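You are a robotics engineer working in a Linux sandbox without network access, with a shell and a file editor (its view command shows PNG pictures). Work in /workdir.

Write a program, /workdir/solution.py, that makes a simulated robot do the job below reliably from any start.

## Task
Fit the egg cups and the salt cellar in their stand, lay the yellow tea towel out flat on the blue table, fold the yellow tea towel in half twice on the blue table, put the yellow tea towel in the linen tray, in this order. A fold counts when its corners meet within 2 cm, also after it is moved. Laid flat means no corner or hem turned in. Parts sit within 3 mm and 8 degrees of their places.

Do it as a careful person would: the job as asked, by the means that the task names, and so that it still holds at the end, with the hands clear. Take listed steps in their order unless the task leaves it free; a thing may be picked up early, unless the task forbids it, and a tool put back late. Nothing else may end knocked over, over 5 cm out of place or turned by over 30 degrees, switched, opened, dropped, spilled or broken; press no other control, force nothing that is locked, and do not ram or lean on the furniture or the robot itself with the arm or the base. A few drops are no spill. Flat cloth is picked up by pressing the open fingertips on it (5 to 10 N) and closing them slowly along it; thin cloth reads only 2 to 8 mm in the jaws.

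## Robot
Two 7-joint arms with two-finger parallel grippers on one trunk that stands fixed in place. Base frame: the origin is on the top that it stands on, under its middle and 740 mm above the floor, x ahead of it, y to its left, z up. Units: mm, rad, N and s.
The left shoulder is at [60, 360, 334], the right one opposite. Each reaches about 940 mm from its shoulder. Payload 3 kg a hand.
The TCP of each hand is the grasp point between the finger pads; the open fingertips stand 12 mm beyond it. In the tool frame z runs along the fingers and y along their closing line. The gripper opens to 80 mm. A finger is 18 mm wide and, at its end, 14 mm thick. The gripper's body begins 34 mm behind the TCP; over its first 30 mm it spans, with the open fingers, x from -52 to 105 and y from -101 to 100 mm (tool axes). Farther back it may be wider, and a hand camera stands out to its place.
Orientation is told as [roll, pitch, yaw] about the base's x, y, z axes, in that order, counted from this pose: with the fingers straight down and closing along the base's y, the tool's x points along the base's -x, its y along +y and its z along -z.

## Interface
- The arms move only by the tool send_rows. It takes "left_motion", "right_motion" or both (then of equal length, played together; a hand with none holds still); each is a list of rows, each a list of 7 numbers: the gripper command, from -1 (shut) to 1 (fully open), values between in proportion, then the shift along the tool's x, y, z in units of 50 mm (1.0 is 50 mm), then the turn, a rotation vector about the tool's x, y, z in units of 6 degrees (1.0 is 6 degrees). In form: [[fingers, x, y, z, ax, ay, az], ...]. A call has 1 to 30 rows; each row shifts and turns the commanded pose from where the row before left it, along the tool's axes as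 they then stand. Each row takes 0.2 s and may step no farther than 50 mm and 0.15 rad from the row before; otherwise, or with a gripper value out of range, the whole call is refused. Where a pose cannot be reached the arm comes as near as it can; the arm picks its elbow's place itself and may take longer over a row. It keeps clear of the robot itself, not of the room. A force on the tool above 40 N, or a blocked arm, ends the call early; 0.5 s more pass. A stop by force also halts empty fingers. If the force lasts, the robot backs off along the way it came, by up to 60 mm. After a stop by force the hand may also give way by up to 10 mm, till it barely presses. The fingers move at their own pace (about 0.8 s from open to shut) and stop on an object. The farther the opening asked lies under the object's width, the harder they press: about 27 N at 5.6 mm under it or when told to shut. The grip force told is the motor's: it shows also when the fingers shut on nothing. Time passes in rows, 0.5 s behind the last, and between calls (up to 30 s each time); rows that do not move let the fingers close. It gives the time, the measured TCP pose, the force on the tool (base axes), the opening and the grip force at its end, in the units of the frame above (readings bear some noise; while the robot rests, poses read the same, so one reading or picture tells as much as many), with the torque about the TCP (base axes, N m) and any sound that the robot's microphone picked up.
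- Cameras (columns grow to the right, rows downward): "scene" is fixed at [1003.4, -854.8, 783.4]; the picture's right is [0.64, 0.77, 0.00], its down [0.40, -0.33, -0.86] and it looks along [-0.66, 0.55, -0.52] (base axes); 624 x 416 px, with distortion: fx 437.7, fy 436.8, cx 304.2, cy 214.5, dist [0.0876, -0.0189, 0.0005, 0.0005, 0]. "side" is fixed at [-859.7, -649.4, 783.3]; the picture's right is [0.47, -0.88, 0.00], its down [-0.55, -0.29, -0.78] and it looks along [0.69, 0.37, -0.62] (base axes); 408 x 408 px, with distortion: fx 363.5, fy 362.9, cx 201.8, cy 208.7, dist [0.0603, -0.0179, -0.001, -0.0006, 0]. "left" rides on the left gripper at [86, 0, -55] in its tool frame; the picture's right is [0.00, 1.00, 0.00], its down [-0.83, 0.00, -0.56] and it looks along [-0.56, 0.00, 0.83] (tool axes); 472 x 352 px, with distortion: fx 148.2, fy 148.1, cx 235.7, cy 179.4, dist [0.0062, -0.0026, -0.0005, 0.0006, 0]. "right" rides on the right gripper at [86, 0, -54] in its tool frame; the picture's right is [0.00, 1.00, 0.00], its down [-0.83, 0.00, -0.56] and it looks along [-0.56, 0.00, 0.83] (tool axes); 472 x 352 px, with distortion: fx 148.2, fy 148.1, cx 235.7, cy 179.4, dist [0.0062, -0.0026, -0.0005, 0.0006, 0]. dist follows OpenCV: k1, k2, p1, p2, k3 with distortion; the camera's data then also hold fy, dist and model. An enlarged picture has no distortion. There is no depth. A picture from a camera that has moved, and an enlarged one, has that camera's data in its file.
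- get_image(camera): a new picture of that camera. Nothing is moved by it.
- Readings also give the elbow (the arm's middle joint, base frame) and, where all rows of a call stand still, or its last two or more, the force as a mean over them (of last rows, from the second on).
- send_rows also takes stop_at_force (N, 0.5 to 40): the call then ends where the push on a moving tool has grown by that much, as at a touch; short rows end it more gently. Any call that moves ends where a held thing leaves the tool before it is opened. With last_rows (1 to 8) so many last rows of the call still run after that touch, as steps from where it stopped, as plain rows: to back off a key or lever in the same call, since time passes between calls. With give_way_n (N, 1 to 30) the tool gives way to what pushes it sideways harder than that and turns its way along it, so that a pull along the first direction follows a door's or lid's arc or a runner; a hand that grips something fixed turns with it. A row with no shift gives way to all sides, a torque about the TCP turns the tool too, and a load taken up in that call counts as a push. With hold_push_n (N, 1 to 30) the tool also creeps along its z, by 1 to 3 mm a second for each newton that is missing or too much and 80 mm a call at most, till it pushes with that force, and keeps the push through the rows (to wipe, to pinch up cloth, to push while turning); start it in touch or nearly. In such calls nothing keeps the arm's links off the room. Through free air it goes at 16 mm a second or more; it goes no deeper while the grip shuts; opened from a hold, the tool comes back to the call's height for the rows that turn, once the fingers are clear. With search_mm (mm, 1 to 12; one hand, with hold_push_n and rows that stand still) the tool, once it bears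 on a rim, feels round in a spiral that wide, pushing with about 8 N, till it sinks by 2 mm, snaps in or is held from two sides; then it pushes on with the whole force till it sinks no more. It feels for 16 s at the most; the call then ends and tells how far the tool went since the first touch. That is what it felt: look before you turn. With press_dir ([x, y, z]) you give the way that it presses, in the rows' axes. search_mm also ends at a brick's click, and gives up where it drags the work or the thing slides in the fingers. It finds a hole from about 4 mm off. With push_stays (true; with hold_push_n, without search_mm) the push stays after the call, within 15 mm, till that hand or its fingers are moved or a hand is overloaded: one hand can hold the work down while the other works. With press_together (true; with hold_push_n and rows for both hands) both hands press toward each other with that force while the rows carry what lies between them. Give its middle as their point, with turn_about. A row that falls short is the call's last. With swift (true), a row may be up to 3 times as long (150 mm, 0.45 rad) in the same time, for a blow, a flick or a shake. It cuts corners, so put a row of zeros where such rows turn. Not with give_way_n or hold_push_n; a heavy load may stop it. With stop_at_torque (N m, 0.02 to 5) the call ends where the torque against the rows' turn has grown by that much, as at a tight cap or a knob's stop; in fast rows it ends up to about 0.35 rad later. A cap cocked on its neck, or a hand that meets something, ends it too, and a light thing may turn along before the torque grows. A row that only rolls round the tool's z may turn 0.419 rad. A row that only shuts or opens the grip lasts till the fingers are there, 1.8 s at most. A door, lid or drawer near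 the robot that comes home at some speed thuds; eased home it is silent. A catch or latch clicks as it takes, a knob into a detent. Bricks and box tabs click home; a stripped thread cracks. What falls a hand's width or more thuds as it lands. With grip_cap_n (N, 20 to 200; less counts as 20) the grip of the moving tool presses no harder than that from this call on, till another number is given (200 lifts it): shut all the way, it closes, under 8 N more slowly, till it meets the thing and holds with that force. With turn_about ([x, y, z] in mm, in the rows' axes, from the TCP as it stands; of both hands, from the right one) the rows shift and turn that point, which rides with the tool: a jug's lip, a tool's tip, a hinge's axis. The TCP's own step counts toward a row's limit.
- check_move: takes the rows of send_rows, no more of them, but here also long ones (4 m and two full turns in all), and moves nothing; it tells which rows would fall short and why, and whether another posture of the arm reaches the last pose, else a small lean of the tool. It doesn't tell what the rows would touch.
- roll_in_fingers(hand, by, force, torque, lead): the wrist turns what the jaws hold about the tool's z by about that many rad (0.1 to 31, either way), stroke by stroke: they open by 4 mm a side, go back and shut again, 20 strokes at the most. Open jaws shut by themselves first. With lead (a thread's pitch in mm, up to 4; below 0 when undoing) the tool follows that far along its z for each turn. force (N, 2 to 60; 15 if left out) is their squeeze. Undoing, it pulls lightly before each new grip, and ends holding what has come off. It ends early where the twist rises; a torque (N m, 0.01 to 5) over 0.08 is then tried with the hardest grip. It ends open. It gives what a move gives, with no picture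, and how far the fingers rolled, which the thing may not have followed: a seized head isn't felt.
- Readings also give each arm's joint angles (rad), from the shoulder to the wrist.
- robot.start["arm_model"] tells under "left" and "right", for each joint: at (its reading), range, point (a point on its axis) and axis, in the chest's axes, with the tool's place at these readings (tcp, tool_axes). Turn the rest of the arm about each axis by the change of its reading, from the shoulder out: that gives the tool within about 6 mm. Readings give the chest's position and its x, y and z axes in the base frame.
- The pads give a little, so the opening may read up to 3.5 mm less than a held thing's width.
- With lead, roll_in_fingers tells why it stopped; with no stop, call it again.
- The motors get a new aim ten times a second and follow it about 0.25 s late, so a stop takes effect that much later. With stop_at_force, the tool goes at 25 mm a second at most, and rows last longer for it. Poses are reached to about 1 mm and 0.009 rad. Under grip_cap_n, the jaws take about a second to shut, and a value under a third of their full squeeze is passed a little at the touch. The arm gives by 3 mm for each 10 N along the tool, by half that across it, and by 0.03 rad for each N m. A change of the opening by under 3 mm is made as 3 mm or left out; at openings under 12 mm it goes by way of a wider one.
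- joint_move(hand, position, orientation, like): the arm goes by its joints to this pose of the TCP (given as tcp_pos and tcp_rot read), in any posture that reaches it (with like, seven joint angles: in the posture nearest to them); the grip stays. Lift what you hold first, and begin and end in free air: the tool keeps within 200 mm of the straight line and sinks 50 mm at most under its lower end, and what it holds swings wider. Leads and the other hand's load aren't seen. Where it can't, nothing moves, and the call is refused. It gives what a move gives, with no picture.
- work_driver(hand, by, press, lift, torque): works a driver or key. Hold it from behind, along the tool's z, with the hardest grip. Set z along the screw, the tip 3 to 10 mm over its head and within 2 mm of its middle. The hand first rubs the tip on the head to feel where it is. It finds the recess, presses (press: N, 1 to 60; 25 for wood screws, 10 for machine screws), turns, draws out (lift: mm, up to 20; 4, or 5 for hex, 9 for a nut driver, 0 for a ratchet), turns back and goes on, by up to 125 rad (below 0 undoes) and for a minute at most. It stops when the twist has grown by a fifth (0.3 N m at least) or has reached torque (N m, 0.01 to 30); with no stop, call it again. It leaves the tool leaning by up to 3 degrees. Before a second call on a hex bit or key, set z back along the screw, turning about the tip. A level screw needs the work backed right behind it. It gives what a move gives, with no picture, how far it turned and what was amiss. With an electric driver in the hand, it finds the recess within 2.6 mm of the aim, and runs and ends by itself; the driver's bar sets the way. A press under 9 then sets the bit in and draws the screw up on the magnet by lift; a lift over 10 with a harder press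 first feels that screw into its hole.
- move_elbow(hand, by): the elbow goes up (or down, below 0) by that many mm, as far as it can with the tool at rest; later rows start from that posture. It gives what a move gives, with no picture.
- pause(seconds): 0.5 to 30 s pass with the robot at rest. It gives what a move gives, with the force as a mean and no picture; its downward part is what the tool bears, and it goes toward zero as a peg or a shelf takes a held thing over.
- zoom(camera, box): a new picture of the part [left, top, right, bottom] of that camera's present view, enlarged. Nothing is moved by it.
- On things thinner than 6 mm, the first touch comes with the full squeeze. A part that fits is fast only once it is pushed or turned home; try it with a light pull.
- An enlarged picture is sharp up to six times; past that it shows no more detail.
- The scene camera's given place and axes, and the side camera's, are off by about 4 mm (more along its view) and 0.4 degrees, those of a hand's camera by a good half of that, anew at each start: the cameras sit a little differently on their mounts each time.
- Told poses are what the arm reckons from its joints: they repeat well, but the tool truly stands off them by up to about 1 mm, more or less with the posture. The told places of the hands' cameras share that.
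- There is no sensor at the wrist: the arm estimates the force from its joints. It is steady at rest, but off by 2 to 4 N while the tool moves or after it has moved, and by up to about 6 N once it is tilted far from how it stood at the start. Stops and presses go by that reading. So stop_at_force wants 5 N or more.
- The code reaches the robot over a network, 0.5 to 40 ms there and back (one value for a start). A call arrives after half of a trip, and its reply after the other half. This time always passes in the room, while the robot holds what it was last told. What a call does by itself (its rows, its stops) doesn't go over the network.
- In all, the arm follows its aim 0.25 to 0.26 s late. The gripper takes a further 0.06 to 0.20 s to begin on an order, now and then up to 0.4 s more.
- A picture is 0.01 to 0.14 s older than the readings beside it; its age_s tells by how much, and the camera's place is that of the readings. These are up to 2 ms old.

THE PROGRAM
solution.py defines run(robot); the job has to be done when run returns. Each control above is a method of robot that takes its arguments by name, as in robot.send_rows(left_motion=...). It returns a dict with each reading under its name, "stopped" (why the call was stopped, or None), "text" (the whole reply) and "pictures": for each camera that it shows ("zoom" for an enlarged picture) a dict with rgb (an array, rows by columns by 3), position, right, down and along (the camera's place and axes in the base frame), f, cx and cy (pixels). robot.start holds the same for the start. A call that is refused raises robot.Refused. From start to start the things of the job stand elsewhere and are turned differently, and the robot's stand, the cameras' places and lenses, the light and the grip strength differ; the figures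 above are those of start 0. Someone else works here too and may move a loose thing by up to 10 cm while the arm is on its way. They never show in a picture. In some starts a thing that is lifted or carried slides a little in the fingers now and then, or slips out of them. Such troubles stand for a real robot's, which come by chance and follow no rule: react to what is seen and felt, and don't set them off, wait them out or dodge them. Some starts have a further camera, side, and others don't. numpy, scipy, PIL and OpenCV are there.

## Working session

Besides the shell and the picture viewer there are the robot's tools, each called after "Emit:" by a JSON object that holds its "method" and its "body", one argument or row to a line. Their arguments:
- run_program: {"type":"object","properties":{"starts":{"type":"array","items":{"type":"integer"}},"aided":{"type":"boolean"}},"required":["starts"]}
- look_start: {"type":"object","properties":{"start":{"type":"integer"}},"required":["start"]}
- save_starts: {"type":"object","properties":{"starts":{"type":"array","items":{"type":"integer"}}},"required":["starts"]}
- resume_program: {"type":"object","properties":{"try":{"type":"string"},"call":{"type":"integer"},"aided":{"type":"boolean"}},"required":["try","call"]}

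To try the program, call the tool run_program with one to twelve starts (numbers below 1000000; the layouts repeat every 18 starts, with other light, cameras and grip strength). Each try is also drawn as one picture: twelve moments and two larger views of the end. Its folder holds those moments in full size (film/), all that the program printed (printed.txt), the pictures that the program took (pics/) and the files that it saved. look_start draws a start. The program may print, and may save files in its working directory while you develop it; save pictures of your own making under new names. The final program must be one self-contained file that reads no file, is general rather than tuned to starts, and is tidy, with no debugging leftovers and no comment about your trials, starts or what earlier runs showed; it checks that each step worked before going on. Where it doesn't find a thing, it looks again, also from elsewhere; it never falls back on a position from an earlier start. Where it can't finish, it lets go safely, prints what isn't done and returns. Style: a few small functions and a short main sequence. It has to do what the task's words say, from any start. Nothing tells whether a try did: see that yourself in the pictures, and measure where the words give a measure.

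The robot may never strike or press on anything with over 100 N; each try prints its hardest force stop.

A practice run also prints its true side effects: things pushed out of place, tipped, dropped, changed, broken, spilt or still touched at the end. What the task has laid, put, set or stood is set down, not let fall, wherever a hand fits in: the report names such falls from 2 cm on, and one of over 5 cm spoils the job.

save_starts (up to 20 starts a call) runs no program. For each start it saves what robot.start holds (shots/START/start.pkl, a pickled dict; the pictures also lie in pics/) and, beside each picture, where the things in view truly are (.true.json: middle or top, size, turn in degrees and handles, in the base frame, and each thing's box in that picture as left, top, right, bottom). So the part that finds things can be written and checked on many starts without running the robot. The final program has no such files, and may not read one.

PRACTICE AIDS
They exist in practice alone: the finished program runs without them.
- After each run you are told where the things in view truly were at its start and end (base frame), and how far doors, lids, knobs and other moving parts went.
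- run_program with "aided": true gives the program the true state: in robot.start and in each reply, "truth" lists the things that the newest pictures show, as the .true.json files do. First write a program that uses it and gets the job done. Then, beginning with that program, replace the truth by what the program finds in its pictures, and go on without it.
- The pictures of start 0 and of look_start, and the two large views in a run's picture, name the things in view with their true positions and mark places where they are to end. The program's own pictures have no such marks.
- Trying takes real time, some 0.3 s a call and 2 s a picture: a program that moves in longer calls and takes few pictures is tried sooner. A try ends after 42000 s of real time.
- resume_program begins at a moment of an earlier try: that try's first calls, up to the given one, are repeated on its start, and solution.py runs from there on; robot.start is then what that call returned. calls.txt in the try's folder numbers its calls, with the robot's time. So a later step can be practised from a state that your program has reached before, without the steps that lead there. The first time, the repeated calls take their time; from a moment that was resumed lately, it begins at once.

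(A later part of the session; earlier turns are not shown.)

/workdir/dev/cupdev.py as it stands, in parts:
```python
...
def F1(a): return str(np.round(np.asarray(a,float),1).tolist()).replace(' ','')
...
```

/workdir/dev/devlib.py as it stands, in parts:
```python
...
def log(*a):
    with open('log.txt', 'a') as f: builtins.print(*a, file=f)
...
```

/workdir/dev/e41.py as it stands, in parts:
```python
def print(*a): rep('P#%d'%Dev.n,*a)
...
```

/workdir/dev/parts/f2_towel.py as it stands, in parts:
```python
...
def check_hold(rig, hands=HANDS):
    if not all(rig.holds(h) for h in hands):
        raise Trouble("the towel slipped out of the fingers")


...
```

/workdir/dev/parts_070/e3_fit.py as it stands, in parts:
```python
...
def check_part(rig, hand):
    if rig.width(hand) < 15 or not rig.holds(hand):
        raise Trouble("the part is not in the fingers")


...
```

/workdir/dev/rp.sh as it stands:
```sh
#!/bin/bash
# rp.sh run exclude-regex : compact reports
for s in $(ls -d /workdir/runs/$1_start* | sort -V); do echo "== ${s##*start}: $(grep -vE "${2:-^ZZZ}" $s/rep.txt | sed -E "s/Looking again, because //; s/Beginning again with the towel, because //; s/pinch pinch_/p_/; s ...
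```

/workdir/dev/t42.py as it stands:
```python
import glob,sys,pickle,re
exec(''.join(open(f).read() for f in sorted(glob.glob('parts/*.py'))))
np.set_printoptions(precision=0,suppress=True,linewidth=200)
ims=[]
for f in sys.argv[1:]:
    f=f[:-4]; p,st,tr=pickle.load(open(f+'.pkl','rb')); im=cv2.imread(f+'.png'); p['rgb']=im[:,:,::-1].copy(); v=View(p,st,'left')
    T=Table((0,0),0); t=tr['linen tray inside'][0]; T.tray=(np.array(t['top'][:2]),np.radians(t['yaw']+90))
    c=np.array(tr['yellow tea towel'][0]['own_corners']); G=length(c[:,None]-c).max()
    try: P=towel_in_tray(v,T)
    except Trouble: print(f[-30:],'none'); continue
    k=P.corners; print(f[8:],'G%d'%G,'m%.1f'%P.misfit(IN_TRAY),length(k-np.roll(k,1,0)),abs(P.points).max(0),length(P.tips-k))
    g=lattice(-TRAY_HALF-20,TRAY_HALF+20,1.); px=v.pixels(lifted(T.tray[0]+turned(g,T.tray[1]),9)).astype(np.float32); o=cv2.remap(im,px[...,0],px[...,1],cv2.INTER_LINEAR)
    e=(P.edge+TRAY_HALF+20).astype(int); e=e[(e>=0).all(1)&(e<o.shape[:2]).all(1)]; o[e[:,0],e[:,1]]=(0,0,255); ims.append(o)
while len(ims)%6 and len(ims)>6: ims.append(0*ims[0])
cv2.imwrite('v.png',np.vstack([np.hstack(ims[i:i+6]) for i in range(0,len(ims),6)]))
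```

Emit:
{"method": "run_program", "body": {
  "starts": [180,181,182,183,184,185,186,187,188,189,190,191],
  "aided": true
}}

```text
start 180: the program ran to its end; ended at 1554 s after 836 calls; force stops 9, the hardest at 64 N; side effects: none; picture: runs/077_start180/film.png
truly, at the start (base frame, mm): egg cup stand middle [225.0, -326.0, 8.0], turned -30.0 degrees; banded egg cup middle [159.0, -10.0, 26.0], turned -59.0 degrees; banded egg cup middle [192.0, -157.0, 26.0], turned -21.0 degrees; banded egg cup middle [43.0, -106.0, 26.0], turned 57.0 degrees; banded egg cup middle [66.0, -198.0, 26.0], turned 20.0 degrees; blue salt cellar middle [386.0, -87.0, 35.0], turned 143.0 degrees; yellow tea towel middle [-385.0, -485.0, 20.0], its own corners [[-231.0, -452.0, 1.0], [-343.0, -502.0, 1.0], [-403.0, -473.0, 42.0], [-399.0, -640.0, 1.0]], 25% lying open; blue table top [290.0, 134.0, 0.0], turned -135.0 degrees; linen tray inside top [587.0, 361.0, 5.0], turned -141.0 degrees
truly, at the end (base frame, mm): egg cup stand middle [257.0, -321.0, 8.0], turned -32.0 degrees; banded egg cup middle [313.0, -308.0, 34.0], turned 1.0 degrees; banded egg cup middle [203.0, -333.0, 34.0], turned 70.0 degrees; banded egg cup middle [270.0, -376.0, 34.0], turned 121.0 degrees; banded egg cup middle [244.0, -265.0, 34.0], turned 66.0 degrees; blue salt cellar middle [257.0, -321.0, 43.0], turned 98.0 degrees; yellow tea towel middle [599.0, 365.0, 8.0], its own corners [[461.0, 414.0, 12.0], [458.0, 413.0, 6.0], [457.0, 410.0, 10.0], [459.0, 400.0, 12.0]], 26% lying open; blue table top [290.0, 134.0, 0.0], turned -135.0 degrees; linen tray inside top [585.0, 375.0, 5.0], turned -141.0 degrees; linen tray middle [585.0, 375.0, 15.0], turned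 39.0 degrees

start 181: the program ran to its end; ended at 1991 s after 1122 calls; force stops 5, the hardest at 71 N; side effects: none; picture: runs/077_start181/film.png
truly, at the start (base frame, mm): egg cup stand middle [152.0, -247.0, 8.0], turned 134.0 degrees; banded egg cup middle [134.0, -64.0, 26.0], turned 173.0 degrees; banded egg cup middle [257.0, -70.0, 26.0], turned 146.0 degrees; banded egg cup middle [-112.0, -57.0, 26.0], turned 88.0 degrees; banded egg cup middle [199.0, -130.0, 26.0], turned -33.0 degrees; blue salt cellar middle [321.0, -13.0, 35.0], turned 46.0 degrees; yellow tea towel middle [-373.0, -388.0, 23.0], its own corners [[-220.0, -369.0, 1.0], [-332.0, -409.0, 1.0], [-423.0, -331.0, 35.0], [-418.0, -529.0, 1.0]], 22% lying open; blue table top [290.0, 205.0, 0.0], turned -135.0 degrees; linen tray inside top [610.0, 409.0, 5.0], turned -145.0 degrees
truly, at the end (base frame, mm): egg cup stand middle [179.0, -216.0, 8.0], turned 134.0 degrees; banded egg cup middle [179.0, -272.0, 34.0], turned -98.0 degrees; banded egg cup middle [123.0, -214.0, 34.0], turned -125.0 degrees; banded egg cup middle [235.0, -216.0, 34.0], turned -151.0 degrees; banded egg cup middle [181.0, -159.0, 34.0], turned 10.0 degrees; blue salt cellar middle [180.0, -216.0, 43.0], turned 106.0 degrees; yellow tea towel middle [390.0, 191.0, 10.0], its own corners [[573.0, 210.0, 1.0], [399.0, 312.0, 29.0], [415.0, -8.0, 12.0], [227.0, 14.0, 7.0]], 38% lying open; blue table top [290.0, 205.0, 0.0], turned -135.0 degrees; linen tray inside top [609.0, 419.0, 5.0], turned -145.0 degrees; linen tray middle [609.0, 419.0, 15.0], turned 35.0 degrees

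start 182: the program ran to its end; ended at 1822 s after 1113 calls; force stops 9, the hardest at 74 N; side effects: none; picture: runs/077_start182/film.png
truly, at the start (base frame, mm): egg cup stand middle [474.0, -502.0, 8.0], turned 95.0 degrees; banded egg cup middle [326.0, -532.0, 26.0], turned 41.0 degrees; banded egg cup middle [531.0, -319.0, 26.0], turned 13.0 degrees; banded egg cup middle [199.0, -373.0, 26.0], turned -37.0 degrees; banded egg cup middle [390.0, -382.0, 26.0], turned -21.0 degrees; blue salt cellar middle [168.0, -447.0, 35.0], turned 1.0 degrees; yellow tea towel middle [144.0, -906.0, 22.0], its own corners [[250.0, -788.0, 1.0], [199.0, -888.0, 1.0], [-10.0, -908.0, 1.0], [239.0, -1020.0, 1.0]], 25% lying open; blue table top [210.0, -100.0, 0.0], turned -90.0 degrees; linen tray inside top [361.0, 365.0, 5.0], turned -89.0 degrees; plastic plant pot middle [-85.0, -910.0, 60.0], turned -90.0 degrees; succulent middle [-85.0, -570.0, 53.0], turned 160.0 degrees
truly, at the end (base frame, mm): egg cup stand middle [474.0, -502.0, 8.0], turned 95.0 degrees; banded egg cup middle [438.0, -546.0, 34.0], turned 27.0 degrees; banded egg cup middle [510.0, -459.0, 34.0], turned -18.0 degrees; banded egg cup middle [517.0, -538.0, 34.0], turned -113.0 degrees; banded egg cup middle [431.0, -467.0, 34.0], turned -20.0 degrees; blue salt cellar middle [475.0, -502.0, 43.0], turned -45.0 degrees; yellow tea towel middle [386.0, -4.0, 1.0], its own corners [[211.0, 251.0, 1.0], [563.0, 248.0, 9.0], [563.0, -259.0, 1.0], [228.0, -229.0, 1.0]], 100% lying open; blue table top [210.0, -100.0, 0.0], turned -90.0 degrees; linen tray inside top [355.0, 371.0, 5.0], turned -89.0 degrees; linen tray middle [355.0, 371.0, 15.0], turned 91.0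 degrees

start 183: the program ran to its end; ended at 1735 s after 1097 calls; force stops 5, the hardest at 66 N; side effects: none; picture: runs/077_start183/film.png
truly, at the start (base frame, mm): egg cup stand middle [196.0, -264.0, 8.0], turned -122.0 degrees; banded egg cup middle [80.0, -86.0, 26.0], turned -86.0 degrees; banded egg cup middle [395.0, -122.0, 26.0], turned -156.0 degrees; banded egg cup middle [12.0, -182.0, 26.0], turned -101.0 degrees; banded egg cup middle [59.0, 126.0, 26.0], turned -52.0 degrees; blue salt cellar middle [435.0, -20.0, 35.0], turned 14.0 degrees; yellow tea towel middle [-367.0, -291.0, 21.0], its own corners [[-206.0, -278.0, 1.0], [-303.0, -321.0, 1.0], [-397.0, -253.0, 31.0], [-420.0, -398.0, 1.0]], 22% lying open; blue table top [290.0, 205.0, 0.0], turned -135.0 degrees; linen tray inside top [590.0, 429.0, 5.0], turned -141.0 degrees
truly, at the end (base frame, mm): egg cup stand middle [231.0, -241.0, 8.0], turned -123.0 degrees; banded egg cup middle [286.0, -229.0, 34.0], turned 50.0 degrees; banded egg cup middle [177.0, -253.0, 34.0], turned -70.0 degrees; banded egg cup middle [244.0, -296.0, 34.0], turned 167.0 degrees; banded egg cup middle [219.0, -184.0, 34.0], turned 24.0 degrees; blue salt cellar middle [340.0, 316.0, 14.0], turned 161.0 degrees; yellow tea towel middle [403.0, 163.0, 11.0], its own corners [[277.0, 24.0, 1.0], [450.0, 226.0, 8.0], [489.0, 196.0, 1.0], [394.0, 91.0, 1.0]], 32% lying open; blue table top [290.0, 205.0, 0.0], turned -135.0 degrees; linen tray inside top [591.0, 429.0, 5.0], turned -141.0 degrees; linen tray middle [591.0, 429.0, 15.0], turned 39.0 degrees

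start 184: the program ran to its end; ended at 880 s after 536 calls; force stops 0; side effects: none; picture: runs/077_start184/film.png
truly, at the start (base frame, mm): egg cup stand middle [448.0, -540.0, 8.0], turned 171.0 degrees; banded egg cup middle [360.0, -305.0, 26.0], turned 86.0 degrees; banded egg cup middle [415.0, -403.0, 26.0], turned -15.0 degrees; banded egg cup middle [208.0, -534.0, 26.0], turned -10.0 degrees; banded egg cup middle [297.0, -440.0, 26.0], turned 79.0 degrees; blue salt cellar middle [549.0, -406.0, 35.0], turned -147.0 degrees; yellow tea towel middle [132.0, -913.0, 24.0], its own corners [[234.0, -806.0, 1.0], [176.0, -894.0, 1.0], [94.0, -921.0, 41.0], [207.0, -1033.0, 1.0]], 21% lying open; blue table top [210.0, -100.0, 0.0], turned -90.0 degrees; linen tray inside top [362.0, 209.0, 5.0], turned -102.0 degrees; linen tray middle [362.0, 209.0, 15.0], turned 78.0 degrees
truly, at the end (base frame, mm): egg cup stand middle [449.0, -540.0, 8.0], turned 171.0 degrees; banded egg cup middle [483.0, -587.0, 34.0], turned -124.0 degrees; banded egg cup middle [417.0, -495.0, 34.0], turned -15.0 degrees; banded egg cup middle [495.0, -508.0, 34.0], turned -69.0 degrees; banded egg cup middle [403.0, -574.0, 34.0], turned -56.0 degrees; blue salt cellar middle [449.0, -540.0, 43.0], turned -132.0 degrees; yellow tea towel middle [386.0, 225.0, 10.0], its own corners [[241.0, 194.0, 15.0], [263.0, 148.0, 6.0], [255.0, 178.0, 10.0], [240.0, 195.0, 6.0]], 27% lying open; blue table top [210.0, -100.0, 0.0], turned -90.0 degrees; linen tray inside top [369.0, 217.0, 5.0], turned -102.0 degrees; linen tray middle [369.0, 217.0, 15.0], turned 78.0 degrees

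start 185: the program ran to its end; ended at 1341 s after 765 calls; force stops 5, the hardest at 53 N; side effects: none; picture: runs/077_start185/film.png
truly, at the start (base frame, mm): egg cup stand middle [236.0, -296.0, 8.0], turned -54.0 degrees; banded egg cup middle [-79.0, -190.0, 26.0], turned 78.0 degrees; banded egg cup middle [120.0, -208.0, 26.0], turned -65.0 degrees; banded egg cup middle [291.0, -156.0, 26.0], turned 69.0 degrees; banded egg cup middle [9.0, -153.0, 26.0], turned 153.0 degrees; blue salt cellar middle [151.0, 100.0, 35.0], turned -172.0 degrees; yellow tea towel middle [-337.0, -369.0, 19.0], its own corners [[-174.0, -391.0, 1.0], [-298.0, -404.0, 1.0], [-361.0, -320.0, 13.0], [-448.0, -516.0, 1.0]], 27% lying open; blue table top [290.0, 134.0, 0.0], turned -135.0 degrees; linen tray inside top [637.0, 301.0, 5.0], turned -150.0 degrees
truly, at the end (base frame, mm): egg cup stand middle [254.0, -291.0, 8.0], turned -54.0 degrees; banded egg cup middle [-33.0, -209.0, 19.0], turned 65.0 degrees; banded egg cup middle [245.0, -347.0, 34.0], turned -124.0 degrees; banded egg cup middle [198.0, -281.0, 34.0], turned 114.0 degrees; banded egg cup middle [262.0, -236.0, 34.0], turned 152.0 degrees; blue salt cellar middle [94.0, 119.0, 14.0], turned -99.0 degrees; yellow tea towel middle [650.0, 309.0, 8.0], its own corners [[521.0, 369.0, 15.0], [521.0, 380.0, 6.0], [516.0, 377.0, 6.0], [516.0, 369.0, 10.0]], 26% lying open; blue table top [290.0, 134.0, 0.0], turned -135.0 degrees; linen tray inside top [639.0, 308.0, 5.0], turned -150.0 degrees; linen tray middle [639.0, 308.0, 15.0], turned 30.0 degrees

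start 186: the program ran to its end; ended at 1794 s after 1101 calls; force stops 13, the hardest at 68 N; side effects: none; picture: runs/077_start186/film.png
truly, at the start (base frame, mm): egg cup stand middle [473.0, -443.0, 8.0], turned -95.0 degrees; banded egg cup middle [390.0, -297.0, 26.0], turned 51.0 degrees; banded egg cup middle [322.0, -505.0, 26.0], turned -175.0 degrees; banded egg cup middle [446.0, -578.0, 26.0], turned 89.0 degrees; banded egg cup middle [167.0, -597.0, 26.0], turned -41.0 degrees; blue salt cellar middle [492.0, -142.0, 35.0], turned -86.0 degrees; yellow tea towel middle [169.0, -1029.0, 22.0], its own corners [[261.0, -906.0, 1.0], [230.0, -1006.0, 1.0], [123.0, -1018.0, 36.0], [277.0, -1143.0, 8.0]], 22% lying open; blue table top [210.0, -100.0, 0.0], turned -90.0 degrees; linen tray inside top [351.0, 340.0, 5.0], turned -83.0 degrees
truly, at the end (base frame, mm): egg cup stand middle [474.0, -444.0, 8.0], turned -95.0 degrees; banded egg cup middle [518.0, -409.0, 34.0], turned -57.0 degrees; banded egg cup middle [429.0, -481.0, 34.0], turned 29.0 degrees; banded egg cup middle [439.0, -400.0, 34.0], turned 108.0 degrees; banded egg cup middle [509.0, -487.0, 34.0], turned -147.0 degrees; blue salt cellar middle [474.0, -443.0, 43.0], turned -100.0 degrees; yellow tea towel middle [352.0, 355.0, 9.0], its own corners [[247.0, 247.0, 12.0], [229.0, 281.0, 6.0], [231.0, 279.0, 13.0], [253.0, 239.0, 7.0]], 28% lying open; blue table top [210.0, -100.0, 0.0], turned -90.0 degrees; linen tray inside top [341.0, 345.0, 5.0], turned -83.0 degrees; linen tray middle [341.0, 345.0, 15.0], turned 97.0 degrees

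start 187: the program ran to its end; ended at 1986 s after 1113 calls; force stops 11, the hardest at 68 N; side effects: none; picture: runs/077_start187/film.png
truly, at the start (base frame, mm): egg cup stand middle [238.0, -251.0, 8.0], turned -89.0 degrees; banded egg cup middle [-16.0, -155.0, 26.0], turned 48.0 degrees; banded egg cup middle [132.0, -134.0, 26.0], turned 50.0 degrees; banded egg cup middle [337.0, -92.0, 26.0], turned -60.0 degrees; banded egg cup middle [78.0, -209.0, 26.0], turned -65.0 degrees; blue salt cellar middle [414.0, -118.0, 35.0], turned 86.0 degrees; yellow tea towel middle [-418.0, -422.0, 23.0], its own corners [[-261.0, -449.0, 1.0], [-377.0, -443.0, 1.0], [-454.0, -329.0, 24.0], [-501.0, -543.0, 1.0]], 25% lying open; blue table top [290.0, 134.0, 0.0], turned -135.0 degrees; linen tray inside top [625.0, 361.0, 5.0], turned -117.0 degrees
truly, at the end (base frame, mm): egg cup stand middle [244.0, -246.0, 8.0], turned -89.0 degrees; banded egg cup middle [284.0, -206.0, 34.0], turned 3.0 degrees; banded egg cup middle [205.0, -286.0, 34.0], turned 170.0 degrees; banded egg cup middle [284.0, -286.0, 34.0], turned -30.0 degrees; banded egg cup middle [203.0, -207.0, 34.0], turned -96.0 degrees; blue salt cellar middle [244.0, -246.0, 43.0], turned 116.0 degrees; yellow tea towel middle [612.0, -18.0, -12.0], its own corners [[732.0, 6.0, -63.0], [709.0, 16.0, -69.0], [711.0, 24.0, -68.0], [729.0, 5.0, -64.0]], 20% lying open; blue table top [290.0, 134.0, 0.0], turned -135.0 degrees; linen tray inside top [632.0, 365.0, 5.0], turned -117.0 degrees; linen tray middle [632.0, 365.0, 15.0], turned 63.0 degrees

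start 188: the program ran to its end; ended at 1854 s after 1120 calls; force stops 14, the hardest at 75 N; side effects: drying towel is still touched; picture: runs/077_start188/film.png
truly, at the start (base frame, mm): egg cup stand middle [482.0, -436.0, 8.0], turned 75.0 degrees; banded egg cup middle [526.0, -179.0, 26.0], turned 100.0 degrees; banded egg cup middle [346.0, -361.0, 26.0], turned -164.0 degrees; banded egg cup middle [333.0, -668.0, 26.0], turned 168.0 degrees; banded egg cup middle [363.0, -568.0, 26.0], turned 129.0 degrees; blue salt cellar middle [338.0, -466.0, 35.0], turned -83.0 degrees; yellow tea towel middle [156.0, -1018.0, 21.0], its own corners [[251.0, -902.0, 1.0], [241.0, -955.0, 18.0], [71.0, -1005.0, 70.0], [206.0, -1077.0, 4.0]], 23% lying open; blue table top [210.0, -100.0, 0.0], turned -90.0 degrees; linen tray inside top [315.0, 203.0, 5.0], turned -98.0 degrees
truly, at the end (base frame, mm): egg cup stand middle [483.0, -437.0, 8.0], turned 75.0 degrees; banded egg cup middle [455.0, -388.0, 34.0], turned 8.0 degrees; banded egg cup middle [434.0, -465.0, 34.0], turned 69.0 degrees; banded egg cup middle [485.0, -489.0, 32.0], turned 138.0 degrees; banded egg cup middle [341.0, -845.0, 19.0], turned -68.0 degrees; blue salt cellar middle [483.0, -436.0, 43.0], turned 138.0 degrees; yellow tea towel middle [192.0, -982.0, 157.0], its own corners [[327.0, -864.0, 7.0], [160.0, -1014.0, 6.0], [187.0, -950.0, 448.0], [217.0, -988.0, 136.0]], 13% lying open; blue table top [210.0, -100.0, 0.0], turned -90.0 degrees; linen tray inside top [313.0, 207.0, 5.0], turned -97.0 degrees; linen tray middle [313.0, 207.0, 15.0], turned 83.0 degrees

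start 189: the program ran to its end; ended at 2020 s after 1128 calls; force stops 6, the hardest at 61 N; side effects: none; picture: runs/077_start189/film.png
truly, at the start (base frame, mm): egg cup stand middle [226.0, -262.0, 8.0], turned 65.0 degrees; banded egg cup middle [-103.0, -71.0, 26.0], turned -86.0 degrees; banded egg cup middle [-5.0, -174.0, 26.0], turned -15.0 degrees; banded egg cup middle [138.0, -152.0, 26.0], turned 92.0 degrees; banded egg cup middle [101.0, 13.0, 26.0], turned 77.0 degrees; blue salt cellar middle [296.0, -56.0, 35.0], turned -157.0 degrees; yellow tea towel middle [-413.0, -345.0, 20.0], its own corners [[-268.0, -322.0, 1.0], [-377.0, -367.0, 2.0], [-463.0, -297.0, 53.0], [-428.0, -497.0, 1.0]], 23% lying open; blue table top [290.0, 205.0, 0.0], turned -135.0 degrees; linen tray inside top [723.0, 412.0, 5.0], turned -130.0 degrees
truly, at the end (base frame, mm): egg cup stand middle [248.0, -250.0, 8.0], turned 65.0 degrees; banded egg cup middle [301.0, -231.0, 34.0], turned -26.0 degrees; banded egg cup middle [268.0, -304.0, 34.0], turned -74.0 degrees; banded egg cup middle [195.0, -269.0, 34.0], turned -177.0 degrees; banded egg cup middle [228.0, -197.0, 34.0], turned -165.0 degrees; blue salt cellar middle [248.0, -250.0, 43.0], turned -126.0 degrees; yellow tea towel middle [636.0, 338.0, 22.0], its own corners [[739.0, 468.0, 14.0], [680.0, 384.0, 45.0], [674.0, 199.0, 7.0], [478.0, 257.0, 1.0]], 26% lying open; blue table top [290.0, 205.0, 0.0], turned -135.0 degrees; linen tray inside top [725.0, 416.0, 5.0], turned -132.0 degrees; linen tray middle [725.0, 416.0, 15.0], turned 48.0 degrees

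start 190: the program ran to its end; ended at 2221 s after 1057 calls; force stops 6, the hardest at 69 N; side effects: none; picture: runs/077_start190/film.png
truly, at the start (base frame, mm): egg cup stand middle [160.0, -250.0, 8.0], turned 47.0 degrees; banded egg cup middle [-108.0, -133.0, 26.0], turned 114.0 degrees; banded egg cup middle [86.0, -160.0, 26.0], turned 95.0 degrees; banded egg cup middle [428.0, -80.0, 26.0], turned 52.0 degrees; banded egg cup middle [191.0, -75.0, 26.0], turned -9.0 degrees; blue salt cellar middle [294.0, -83.0, 35.0], turned 135.0 degrees; yellow tea towel middle [-357.0, -312.0, 21.0], its own corners [[-200.0, -310.0, 1.0], [-322.0, -307.0, 1.0], [-404.0, -232.0, 22.0], [-388.0, -346.0, 19.0]], 23% lying open; blue table top [290.0, 205.0, 0.0], turned -135.0 degrees; linen tray inside top [653.0, 393.0, 5.0], turned -137.0 degrees
truly, at the end (base frame, mm): egg cup stand middle [188.0, -219.0, 8.0], turned 47.0 degrees; banded egg cup middle [-91.0, -206.0, 26.0], turned 107.0 degrees; banded egg cup middle [132.0, -221.0, 34.0], turned 169.0 degrees; banded egg cup middle [245.0, -217.0, 34.0], turned 38.0 degrees; banded egg cup middle [191.0, -276.0, 34.0], turned -97.0 degrees; blue salt cellar middle [189.0, -219.0, 43.0], turned -150.0 degrees; yellow tea towel middle [452.0, 103.0, 7.0], its own corners [[490.0, -170.0, -16.0], [336.0, -32.0, 8.0], [343.0, 263.0, 6.0], [523.0, 101.0, 27.0]], 38% lying open; blue table top [290.0, 205.0, 0.0], turned -135.0 degrees; linen tray inside top [662.0, 396.0, 5.0], turned -137.0 degrees; linen tray middle [662.0, 396.0, 15.0], turned 43.0 degrees

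start 191: the program ran to its end; ended at 824 s after 495 calls; force stops 3, the hardest at 65 N; side effects: none; picture: runs/077_start191/film.png
truly, at the start (base frame, mm): egg cup stand middle [462.0, -538.0, 8.0], turned -145.0 degrees; banded egg cup middle [256.0, -485.0, 26.0], turned -128.0 degrees; banded egg cup middle [444.0, -392.0, 26.0], turned 14.0 degrees; banded egg cup middle [203.0, -582.0, 26.0], turned -81.0 degrees; banded egg cup middle [348.0, -382.0, 26.0], turned -123.0 degrees; blue salt cellar middle [420.0, -237.0, 35.0], turned -22.0 degrees; yellow tea towel middle [122.0, -973.0, 22.0], its own corners [[242.0, -857.0, 1.0], [174.0, -943.0, 1.0], [38.0, -947.0, 32.0], [136.0, -1111.0, 3.0]], 25% lying open; blue table top [210.0, -100.0, 0.0], turned -90.0 degrees; linen tray inside top [342.0, 300.0, 5.0], turned -84.0 degrees
truly, at the end (base frame, mm): egg cup stand middle [462.0, -538.0, 8.0], turned -145.0 degrees; banded egg cup middle [453.0, -593.0, 34.0], turned 155.0 degrees; banded egg cup middle [407.0, -528.0, 34.0], turned 14.0 degrees; banded egg cup middle [520.0, -547.0, 34.0], turned -171.0 degrees; banded egg cup middle [473.0, -482.0, 34.0], turned 103.0 degrees; blue salt cellar middle [462.0, -538.0, 43.0], turned -21.0 degrees; yellow tea towel middle [331.0, 312.0, 9.0], its own corners [[206.0, 236.0, 6.0], [233.0, 208.0, 8.0], [228.0, 201.0, 6.0], [208.0, 237.0, 8.0]], 27% lying open; blue table top [210.0, -100.0, 0.0], turned -90.0 degrees; linen tray inside top [331.0, 308.0, 5.0], turned -84.0 degrees; linen tray middle [331.0, 308.0, 15.0], turned 96.0 degrees
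```

```bash
cd /workdir/dev; ./rp.sh 077 '^seat|^set_down|^survey|^tray|^cam|^mid|^END|^e[0-9]|^ptip|^pcor|^F#.*[0-9] $|^in$|^out$|^ramp|^span|^![45]|^pfet|^sv.*A0...$|^lie|^no move|^ptak|^pmid' 62 | sed -E 's/ (x|y|z)\[[^]]*\]?//g; s/F#([0-9]+)z?[^;]*;/F#\1;/g; s/the towel slipped out of the fingers/SLIP/g; s/the part is not in the fingers/PSLIP/g; s/sv#[0-9]+ A0... //g'
```

```text
== 180: FORCED DROP cup;P#49 PSLIP;P#98 PSLIP;F#463;[218,224,216,224] m19;FOLD1 [6,9];P#503 the first fold is not true;!62 N  #603 pinch_corners;!64 N  #622 pinch_corners;F#703;[360,224,358,225] m1;FOLD1 [3,12];grips 1.4 3.4;[181,220,183,214] m3;F2 G15;[180,220,182,214] m4;grips 3.6 6.4;LD G14;intray [179,253,179,257] m1 [145,104];CHECK 14;intray [178,255,175,257] m1 [145,96];CHECK 14;
== 181: P#18 PSLIP;F#749;!67 N  #758 pinch_middle;!71 N  #760 pinch_middle;[360,226,362,226] m3;FOLD1 [6,6];grips 1.9 3.1;[176,222,176,220] m6;F2 G15;[176,223,176,222] m6;grips 4.6 5.2;P#876 stopped in row 2 (left hand): the arm was blocked (arm n;intray [179,246,177,251] m4 [138,112];pemp l2.2/21;P#1035 the towel does not lie flat;CAP;EXC #1115 KeyError('cap') ['run', 'put_towel_away', 'flatten',;
== 182: F#281;[358,222,360,220] m3;FOLD1 [5,13];grips 1.8 2.7;[174,217,176,214] m4;F2 G23;[171,217,171,213] m6;grips 4.4 4.9;LD G18;intray [179,255,173,257] m3 [138,120];P#391 the towel does not lie folded within the tray;intray [179,255,173,257] m3 [138,120];pemp l2.2/29;F#654;[359,225,359,225] m1;FOLD1 [7,15];grips 2.3 2.6;[184,225,181,224] m8;F2 G15;[184,226,180,225] m8;grips 3.8 4.3;LD G69;intray [208,252,199,254] m15 [145,118];P#774 the towel does not lie folded within the tray;intray [209,252,198,254] m16 [145,118];pemp l2.2/28;!74 N  #1018 pinch_corners;CAP;EXC #1114 KeyError('cap') ['run', 'put_towel_away',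 'flatten',;
== 183: P#85 the arm cannot bring an egg cup to its place;FORCED DROP cup;P#118 PSLIP;P#199 the arm cannot bring an egg cup to its place;P#243 the arm cannot bring an egg cup to its place;P#288 the arm cannot bring an egg cup to its place;PARTS FAILED;!60 N  #435 fetch_towel;F#552;!66 N  #560 pinch_middle;[360,224,362,228] m3;FOLD1 [10,13];grips 1.9 3.1;F2 G51;P#612 stopped in row 1 (left hand): the force on the tool pass;P#707 SLIP;P#833 the towel does not lie flat;intray [36,145,42,144] m90 [151,178];P#955 the hands do not hold the long edge of the towel;P#977 The job is not done: the towel is not folded and in the ;
== 184: P#220 SLIP;F#405;[355,228,353,229] m2;FOLD1 [7,22];grips 1.6 3.1;[179,222,171,210] m7;F2 G21;[181,223,171,210] m7;grips 2.1 4.4;LD G52;intray [190,254,178,265] m7 [146,110];CHECK 52;intray [185,253,170,262] m5 [151,104];CHECK 52;
== 185: P#87 stopped in row 1 (left hand): the arm was blocked (arm ne;PARTS FAILED;P#225 the towel does not lie flat;F#340;[360,219,359,225] m3;FOLD1 [13,16];grips 2.2 3.2;F2 G57;P#387 SLIP;F#643;[357,220,360,226] m3;FOLD1 [10,15];grips 2.4 3.0;[173,218,172,214] m5;F2 G22;[172,219,172,214] m6;grips 3.5 5.4;LD G16;intray [183,257,179,261] m4 [139,110];CHECK 16;intray [181,257,180,261] m4 [142,100];CHECK 14;
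== 186: P#11 PSLIP;FORCED DROP cup;P#81 PSLIP;!61 N  #390 pinch_tip;!64 N  #590 pinch_corners;!68 N  #747 pinch_corners;P#878 the towel does not lie flat;intray [2,334,27,337] m97 [194,178];F#930;[359,226,356,224] m1;FOLD1 [4,13];grips 6.6 2.7;[199,226,198,221] m11;F2 G37;[198,227,197,221] m11;grips 3.5 5.5;LD G50;intray [198,252,185,259] m10 [144,108];CHECK 50;intray [194,256,181,261] m8 [145,100];CHECK 48;
== 187: P#43 PSLIP;P#241 the hands do not hold the long edge of the towel;[356,227,356,225] m0;FOLD1 [5,9];grips 1.8 3.2;[180,226,179,224] m7;F2 G25;[182,192,179,204] m11;grips 4.0 6.5;LD G13;intray [173,249,182,253] m3 [133,118];P#480 the towel does not lie folded within the tray;intray [173,249,182,253] m3 [133,118];pemp l2.2/30;!64 N  #810 pinch_corners;!61 N  #838 pinch_corners;F#1006;!68 N  #1015 pinch_middle;[357,228,356,225] m1;FOLD1 [5,10];grips 2.0 3.2;[181,225,179,223] m7;F2 G25;[182,188,180,200] m13;P#1083 the second fold is not true;CAP;EXC #1112 KeyError('cap') ['run', 'put_towel_away', 'slide_tra;
== 188: P#12 PSLIP;P#50 PSLIP;P#87 PSLIP;P#329 stopped in row 7 (left hand): the arm was blocked (forea;!62 N  #487 pinch_corners;!65 N  #488 pinch_corners;F#527;[360,228,361,225] m3;FOLD1 [5,5];grips 2.1 3.1;[172,222,180,217] m7;F2 G17;[171,223,179,217] m7;grips 4.9 7.3;LD G14;intray [181,255,182,250] m4 [136,115];P#647 the towel does not lie folded within the tray;intray [182,255,182,250] m4 [134,115];pemp l2.3/21;!75 N  #938 pinch_corners;CAP;EXC #1115 KeyError('cap') ['run', 'put_towel_away', 'flatten',;
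== 189: FORCED DROP cup;P#87 PSLIP;F#348;[358,227,356,224] m1;FOLD1 [3,12];grips 1.9 2.7;[172,223,172,219] m7;F2 G20;[172,224,172,221] m8;grips 10.6 4.6;P#462 stopped in row 2 (left hand): the arm was blocked (arm n;intray [183,255,180,257] m3 [138,115];pemp l2.3/32;F#821;!61 N  #828 pinch_middle;[358,225,358,226] m0;FOLD1 [13,18];grips 2.3 2.7;[172,222,171,219] m7;F2 G22;[173,223,170,219] m8;P#930 the right arm cannot get to the table's edge;intray [151,120,139,150] m72 [142,178];pemp l6.8/17;CAP;EXC #1117 KeyError('cap') ['run', 'put_towel_away', 'flatten',;
== 190: P#84 PSLIP;P#256 PSLIP;PARTS FAILED;P#474 a corner of the towel cannot be picked up;P#591 the towel does not lie flat;!69 N  #690 pinch_corners;F#800;!67 N  #808 pinch_middle;[358,226,358,225] m2;FOLD1 [8,9];grips 1.8 3.3;[180,221,182,219] m4;F2 G7;[179,223,182,219] m5;grips 3.7 6.2;P#906 stopped in row 2 (left hand): the arm was blocked (arm n;intray [181,253,177,255] m1 [145,106];pemp l2.2/26;P#1008 SLIP;P#1031 The job is not done: the towel is not folded and in the;
== 191: !65 N  #207 pinch_tip;F#373;[360,229,363,227] m3;FOLD1 [9,13];grips 1.9 2.7;[188,225,179,214] m6;F2 G22;[187,225,179,215] m7;grips 3.8 4.6;LD G42;intray [188,258,177,262] m6 [134,103];CHECK 42;intray [177,260,180,269] m7 [142,101];CHECK 41;
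```

```bash
cd /workdir/dev; F=$(python3 - <<'EOF'
import glob,re
out=[]
for d in sorted(glob.glob('../runs/077_start*')):
    L=open(d+'/log.txt').read().split('\n'); last=None; armed=False
    for l in L:
        if '>> load_tray' in l: armed=True
        m=re.search(r's\d+_see_tray_l',l)
        if m: last=m.group(0)
        if l.startswith('REP intray') and armed: out.append(d+'/'+last+'.png'); armed=False
print(' '.join(out))
EOF
); python3 t42.py $F | cut -c10-
```

```text
180/s129_see_tray_l G14 m1.2 [179. 253. 179. 257.] [150. 102.] [4. 1. 4. 7.]
181/s106_see_tray_l G24 m4.6 [180. 247. 177. 252.] [145. 109.] [ 4.  8.  3. 11.]
182/s70_see_tray_l G17 m3.2 [179. 255. 173. 257.] [142. 120.] [2. 5. 4. 7.]
182/s114_see_tray_l G69 m17.6 [212. 253. 198. 254.] [150. 116.] [ 5.  9. 10. 17.]
184/s75_see_tray_l G52 m7.4 [190. 254. 179. 265.] [154. 112.] [ 6. 15. 16. 24.]
185/s102_see_tray_l G15 m4.0 [183. 257. 179. 261.] [142. 109.] [4. 1. 4. 5.]
186/s142_see_tray_l G50 m10.2 [198. 253. 185. 260.] [151. 102.] [ 6.  7.  3. 13.]
187/s76_see_tray_l G12 m3.6 [173. 250. 182. 253.] [136. 114.] [3. 2. 3. 6.]
188/s102_see_tray_l G13 m4.0 [182. 254. 182. 250.] [136. 115.] [ 5.  7. 19. 12.]
189/s72_see_tray_l G16 m2.8 [183. 254. 180. 256.] [144. 112.] [ 3.  2.  3. 10.]
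189/s121_see_tray_l G61 m81.8 [150. 100. 149. 147.] [137. 178.] [ 8. 14. 16.  3.]
190/s127_see_tray_l G10 m1.9 [181. 254. 178. 256.] [151. 100.] [4. 2. 3. 5.]
191/s70_see_tray_l G41 m6.5 [188. 259. 178. 262.] [142.  98.] [3. 1. 2. 3.]
```

View /workdir/dev/v.png

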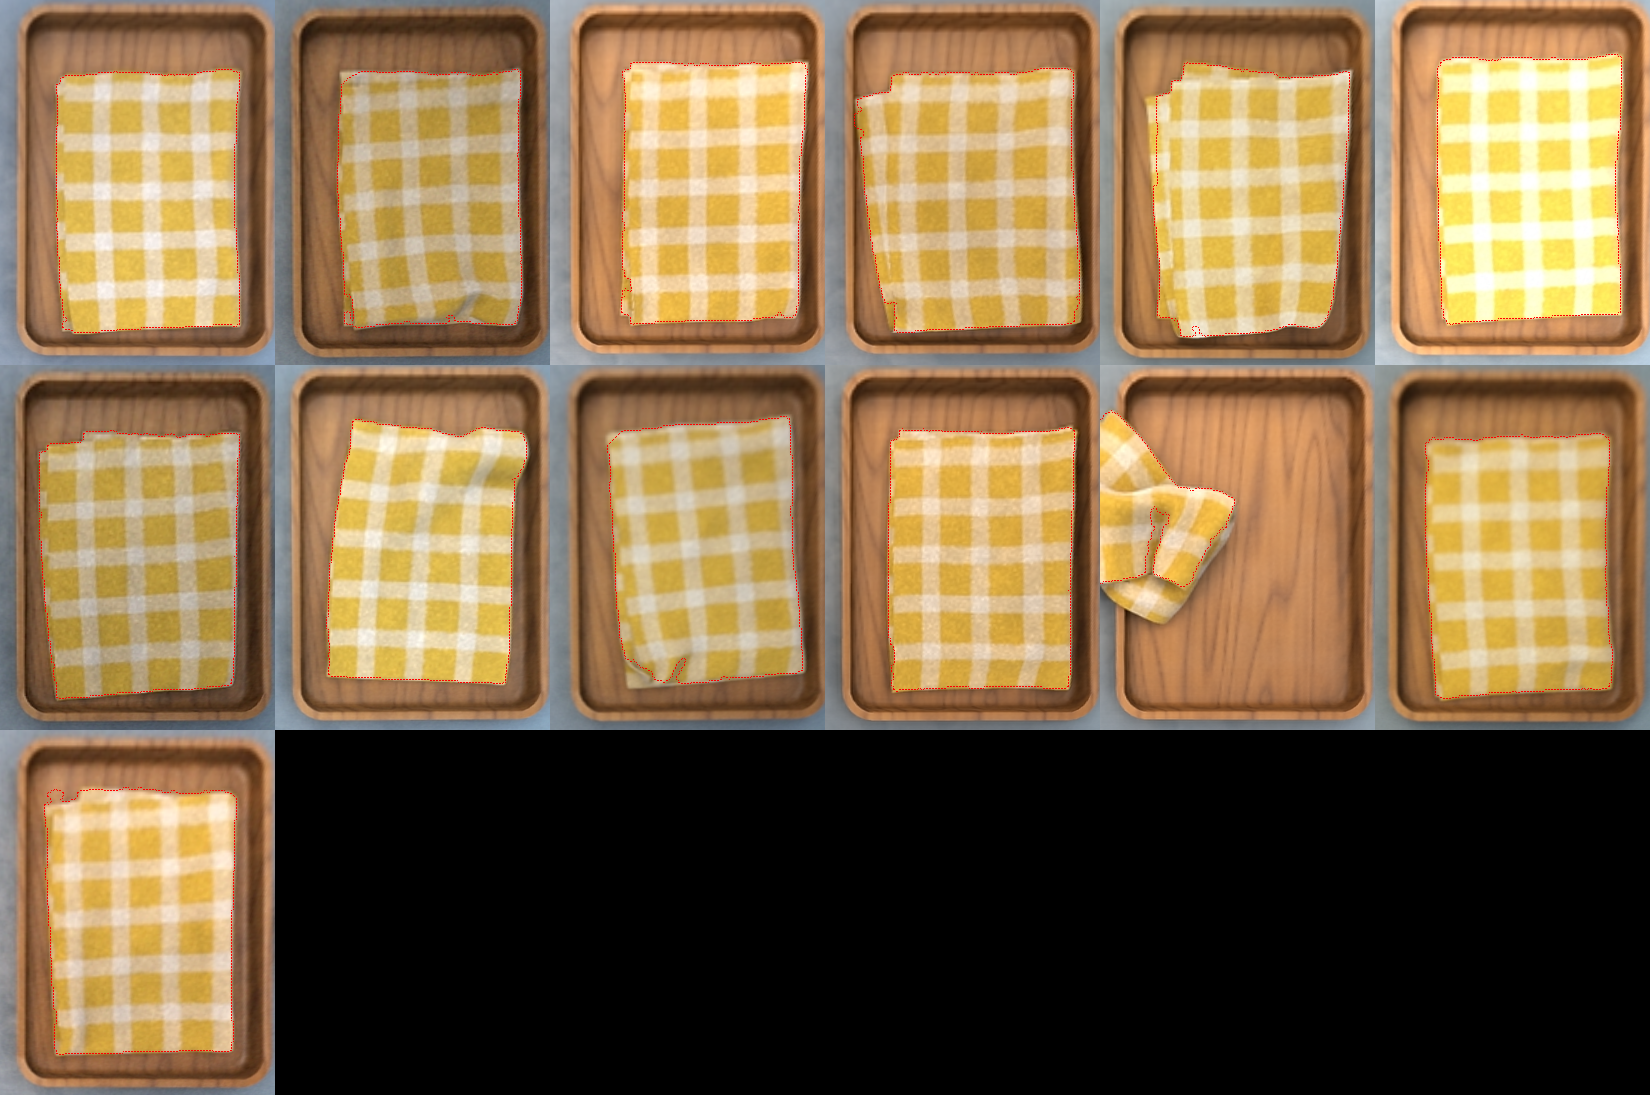

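```bash
cd /workdir/dev; cat > t43.py <<'EOF'
import glob,re,sys,numpy as np
def S(a): return str(np.round(a).astype(int).tolist()).replace(' ','')
for d in sorted(glob.glob('../runs/%s_start*'%sys.argv[1])):
    L=open(d+'/log.txt').read().split('\n'); C=None; order=None; out=[]; call=''
    for i,l in enumerate(L):
        if l.startswith('   C'): C=np.array(eval(l.split()[1]),float)
        if l.startswith('REP FOLD1'):
            a=np.argsort(C[:,1]); R,Lf=a[:2],a[2:]
            # bottom layer = the one nearer the table's side when hanging: keep both orders by z
            R=R[np.argsort(C[R,2])]; Lf=Lf[np.argsort(C[Lf,2])]; order=[Lf[0],Lf[1],R[1],R[0]]
            out.append('\n '+d[-3:]+' F1 x'+S(C[order,0]-375)+'y'+S(np.r_[C[order[1],1]-C[order[0],1],C[order[2],1]-C[order[3],1]])+'z'+S(C[order,2]))
        if l.startswith('REP F2') and len(l)>8: out.append('F2 x'+S(C[order,0]-375)+'y'+S(C[order,1]-C[order[0],1])+'z'+S(C[order,2]))
        if l.startswith('REP grips'): out.append('w'+'/'.join(l.split()[2:]))
        if l.startswith('REP LD') or 'was blocked' in l and l.startswith('REP') and C is not None and C[:,0].max()<200: out.append('LD x'+S(C[order,0]-C[order[0],0])+'y'+S(C[order,1]-C[order[0],1]))
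    print(*out,end='')
EOF
python3 t43.py 077
```

```text
 180 F1 x[20,25,21,24]y[-3,6]z[-13,-6,-8,-8] 
 180 F1 x[17,24,24,21]y[1,-2]z[-15,-5,-7,-8] w1.4/3.4 F2 x[17,22,26,24]y[0,1,1,-2]z[-14,-6,-4,-1] w3.6/6.4 LD x[0,4,8,-2]y[0,2,10,0]
 181 F1 x[23,25,27,22]y[-5,-1]z[-8,-5,-4,-7] w1.9/3.1 F2 x[23,25,29,19]y[0,-4,1,0]z[-11,-8,-1,4] w4.6/5.2 LD x[0,0,9,10]y[0,2,4,20]
 182 F1 x[14,21,17,18]y[-4,5]z[-13,-3,-13,-14] w1.8/2.7 F2 x[17,25,20,28]y[0,-2,2,6]z[-14,-9,6,5] w4.4/4.9 LD x[0,4,5,12]y[0,1,14,11] 
 182 F1 x[21,23,20,17]y[-8,-4]z[-5,7,-9,-14] w2.3/2.6 F2 x[21,24,16,25]y[0,-8,5,7]z[-3,5,4,6] w3.8/4.3 LD x[0,-4,61,24]y[0,-1,22,0]
 183 F1 x[18,25,23,18]y[-6,-7]z[-12,-3,-10,-14] w1.9/3.1 F2 x[20,27,19,15]y[0,-5,-19,-17]z[-12,-5,35,31]
 184 F1 x[15,23,25,19]y[1,0]z[-10,10,2,-2] w1.6/3.1 F2 x[16,21,26,16]y[0,-2,-8,-3]z[-7,-2,-1,14] w2.1/4.4 LD x[0,2,41,13]y[0,1,32,18]
 185 F1 x[24,22,24,19]y[-6,-9]z[-7,8,-3,-11] w2.2/3.2 F2 x[24,30,21,0]y[0,-7,-27,-20]z[-14,3,36,9] 
 185 F1 x[19,24,21,15]y[7,10]z[-13,-7,-6,-15] w2.4/3.0 F2 x[14,21,35,29]y[0,7,1,8]z[-16,-11,-8,-1] w3.5/5.4 LD x[0,6,9,7]y[0,1,8,10]
 186 F1 x[23,24,24,18]y[-2,1]z[-9,-6,0,-11] w6.6/2.7 F2 x[21,24,18,20]y[0,-1,36,31]z[-10,-3,-3,7] w3.5/5.5 LD x[0,2,46,39]y[0,2,20,15]
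 187 F1 x[19,25,20,19]y[6,4]z[-10,-6,-10,-12] w1.8/3.2 F2 x[20,25,26,19]y[0,6,4,8]z[-10,-6,2,13] w4.0/6.5 LD x[0,5,6,7]y[0,-5,-3,-2] 
 187 F1 x[25,24,19,21]y[-4,9]z[-8,-7,-8,-11] w2.0/3.2 F2 x[23,22,27,20]y[0,-7,-8,2]z[-11,-11,8,12]
 188 F1 x[22,20,24,20]y[5,-2]z[-8,-8,-5,-7] w2.1/3.1 F2 x[21,18,22,16]y[0,4,2,0]z[-9,-9,6,7] w4.9/7.3 LD x[0,-4,3,0]y[0,-3,3,8]
 189 F1 x[22,25,23,18]y[0,3]z[-9,-8,-2,-13] w1.9/2.7 F2 x[24,28,21,16]y[0,3,4,7]z[-9,-7,1,8] w10.6/4.6 LD x[0,5,13,11]y[0,0,10,11] 
 189 F1 x[15,23,26,19]y[7,7]z[-15,-6,3,-12] w2.3/2.7 F2 x[14,20,22,22]y[0,7,7,9]z[-15,-8,-7,4]
 190 F1 x[23,22,23,19]y[5,1]z[-4,3,-5,-12] w1.8/3.3 F2 x[24,24,29,25]y[0,6,2,3]z[-4,0,-1,2] w3.7/6.2 LD x[0,3,8,2]y[0,-2,3,6]
 191 F1 x[17,19,23,28]y[-6,12]z[-7,-1,-1,-4] w1.9/2.7 F2 x[17,18,10,22]y[0,-5,7,15]z[-6,-4,7,5] w3.8/4.6 LD x[0,0,31,38]y[0,2,23,17]
```

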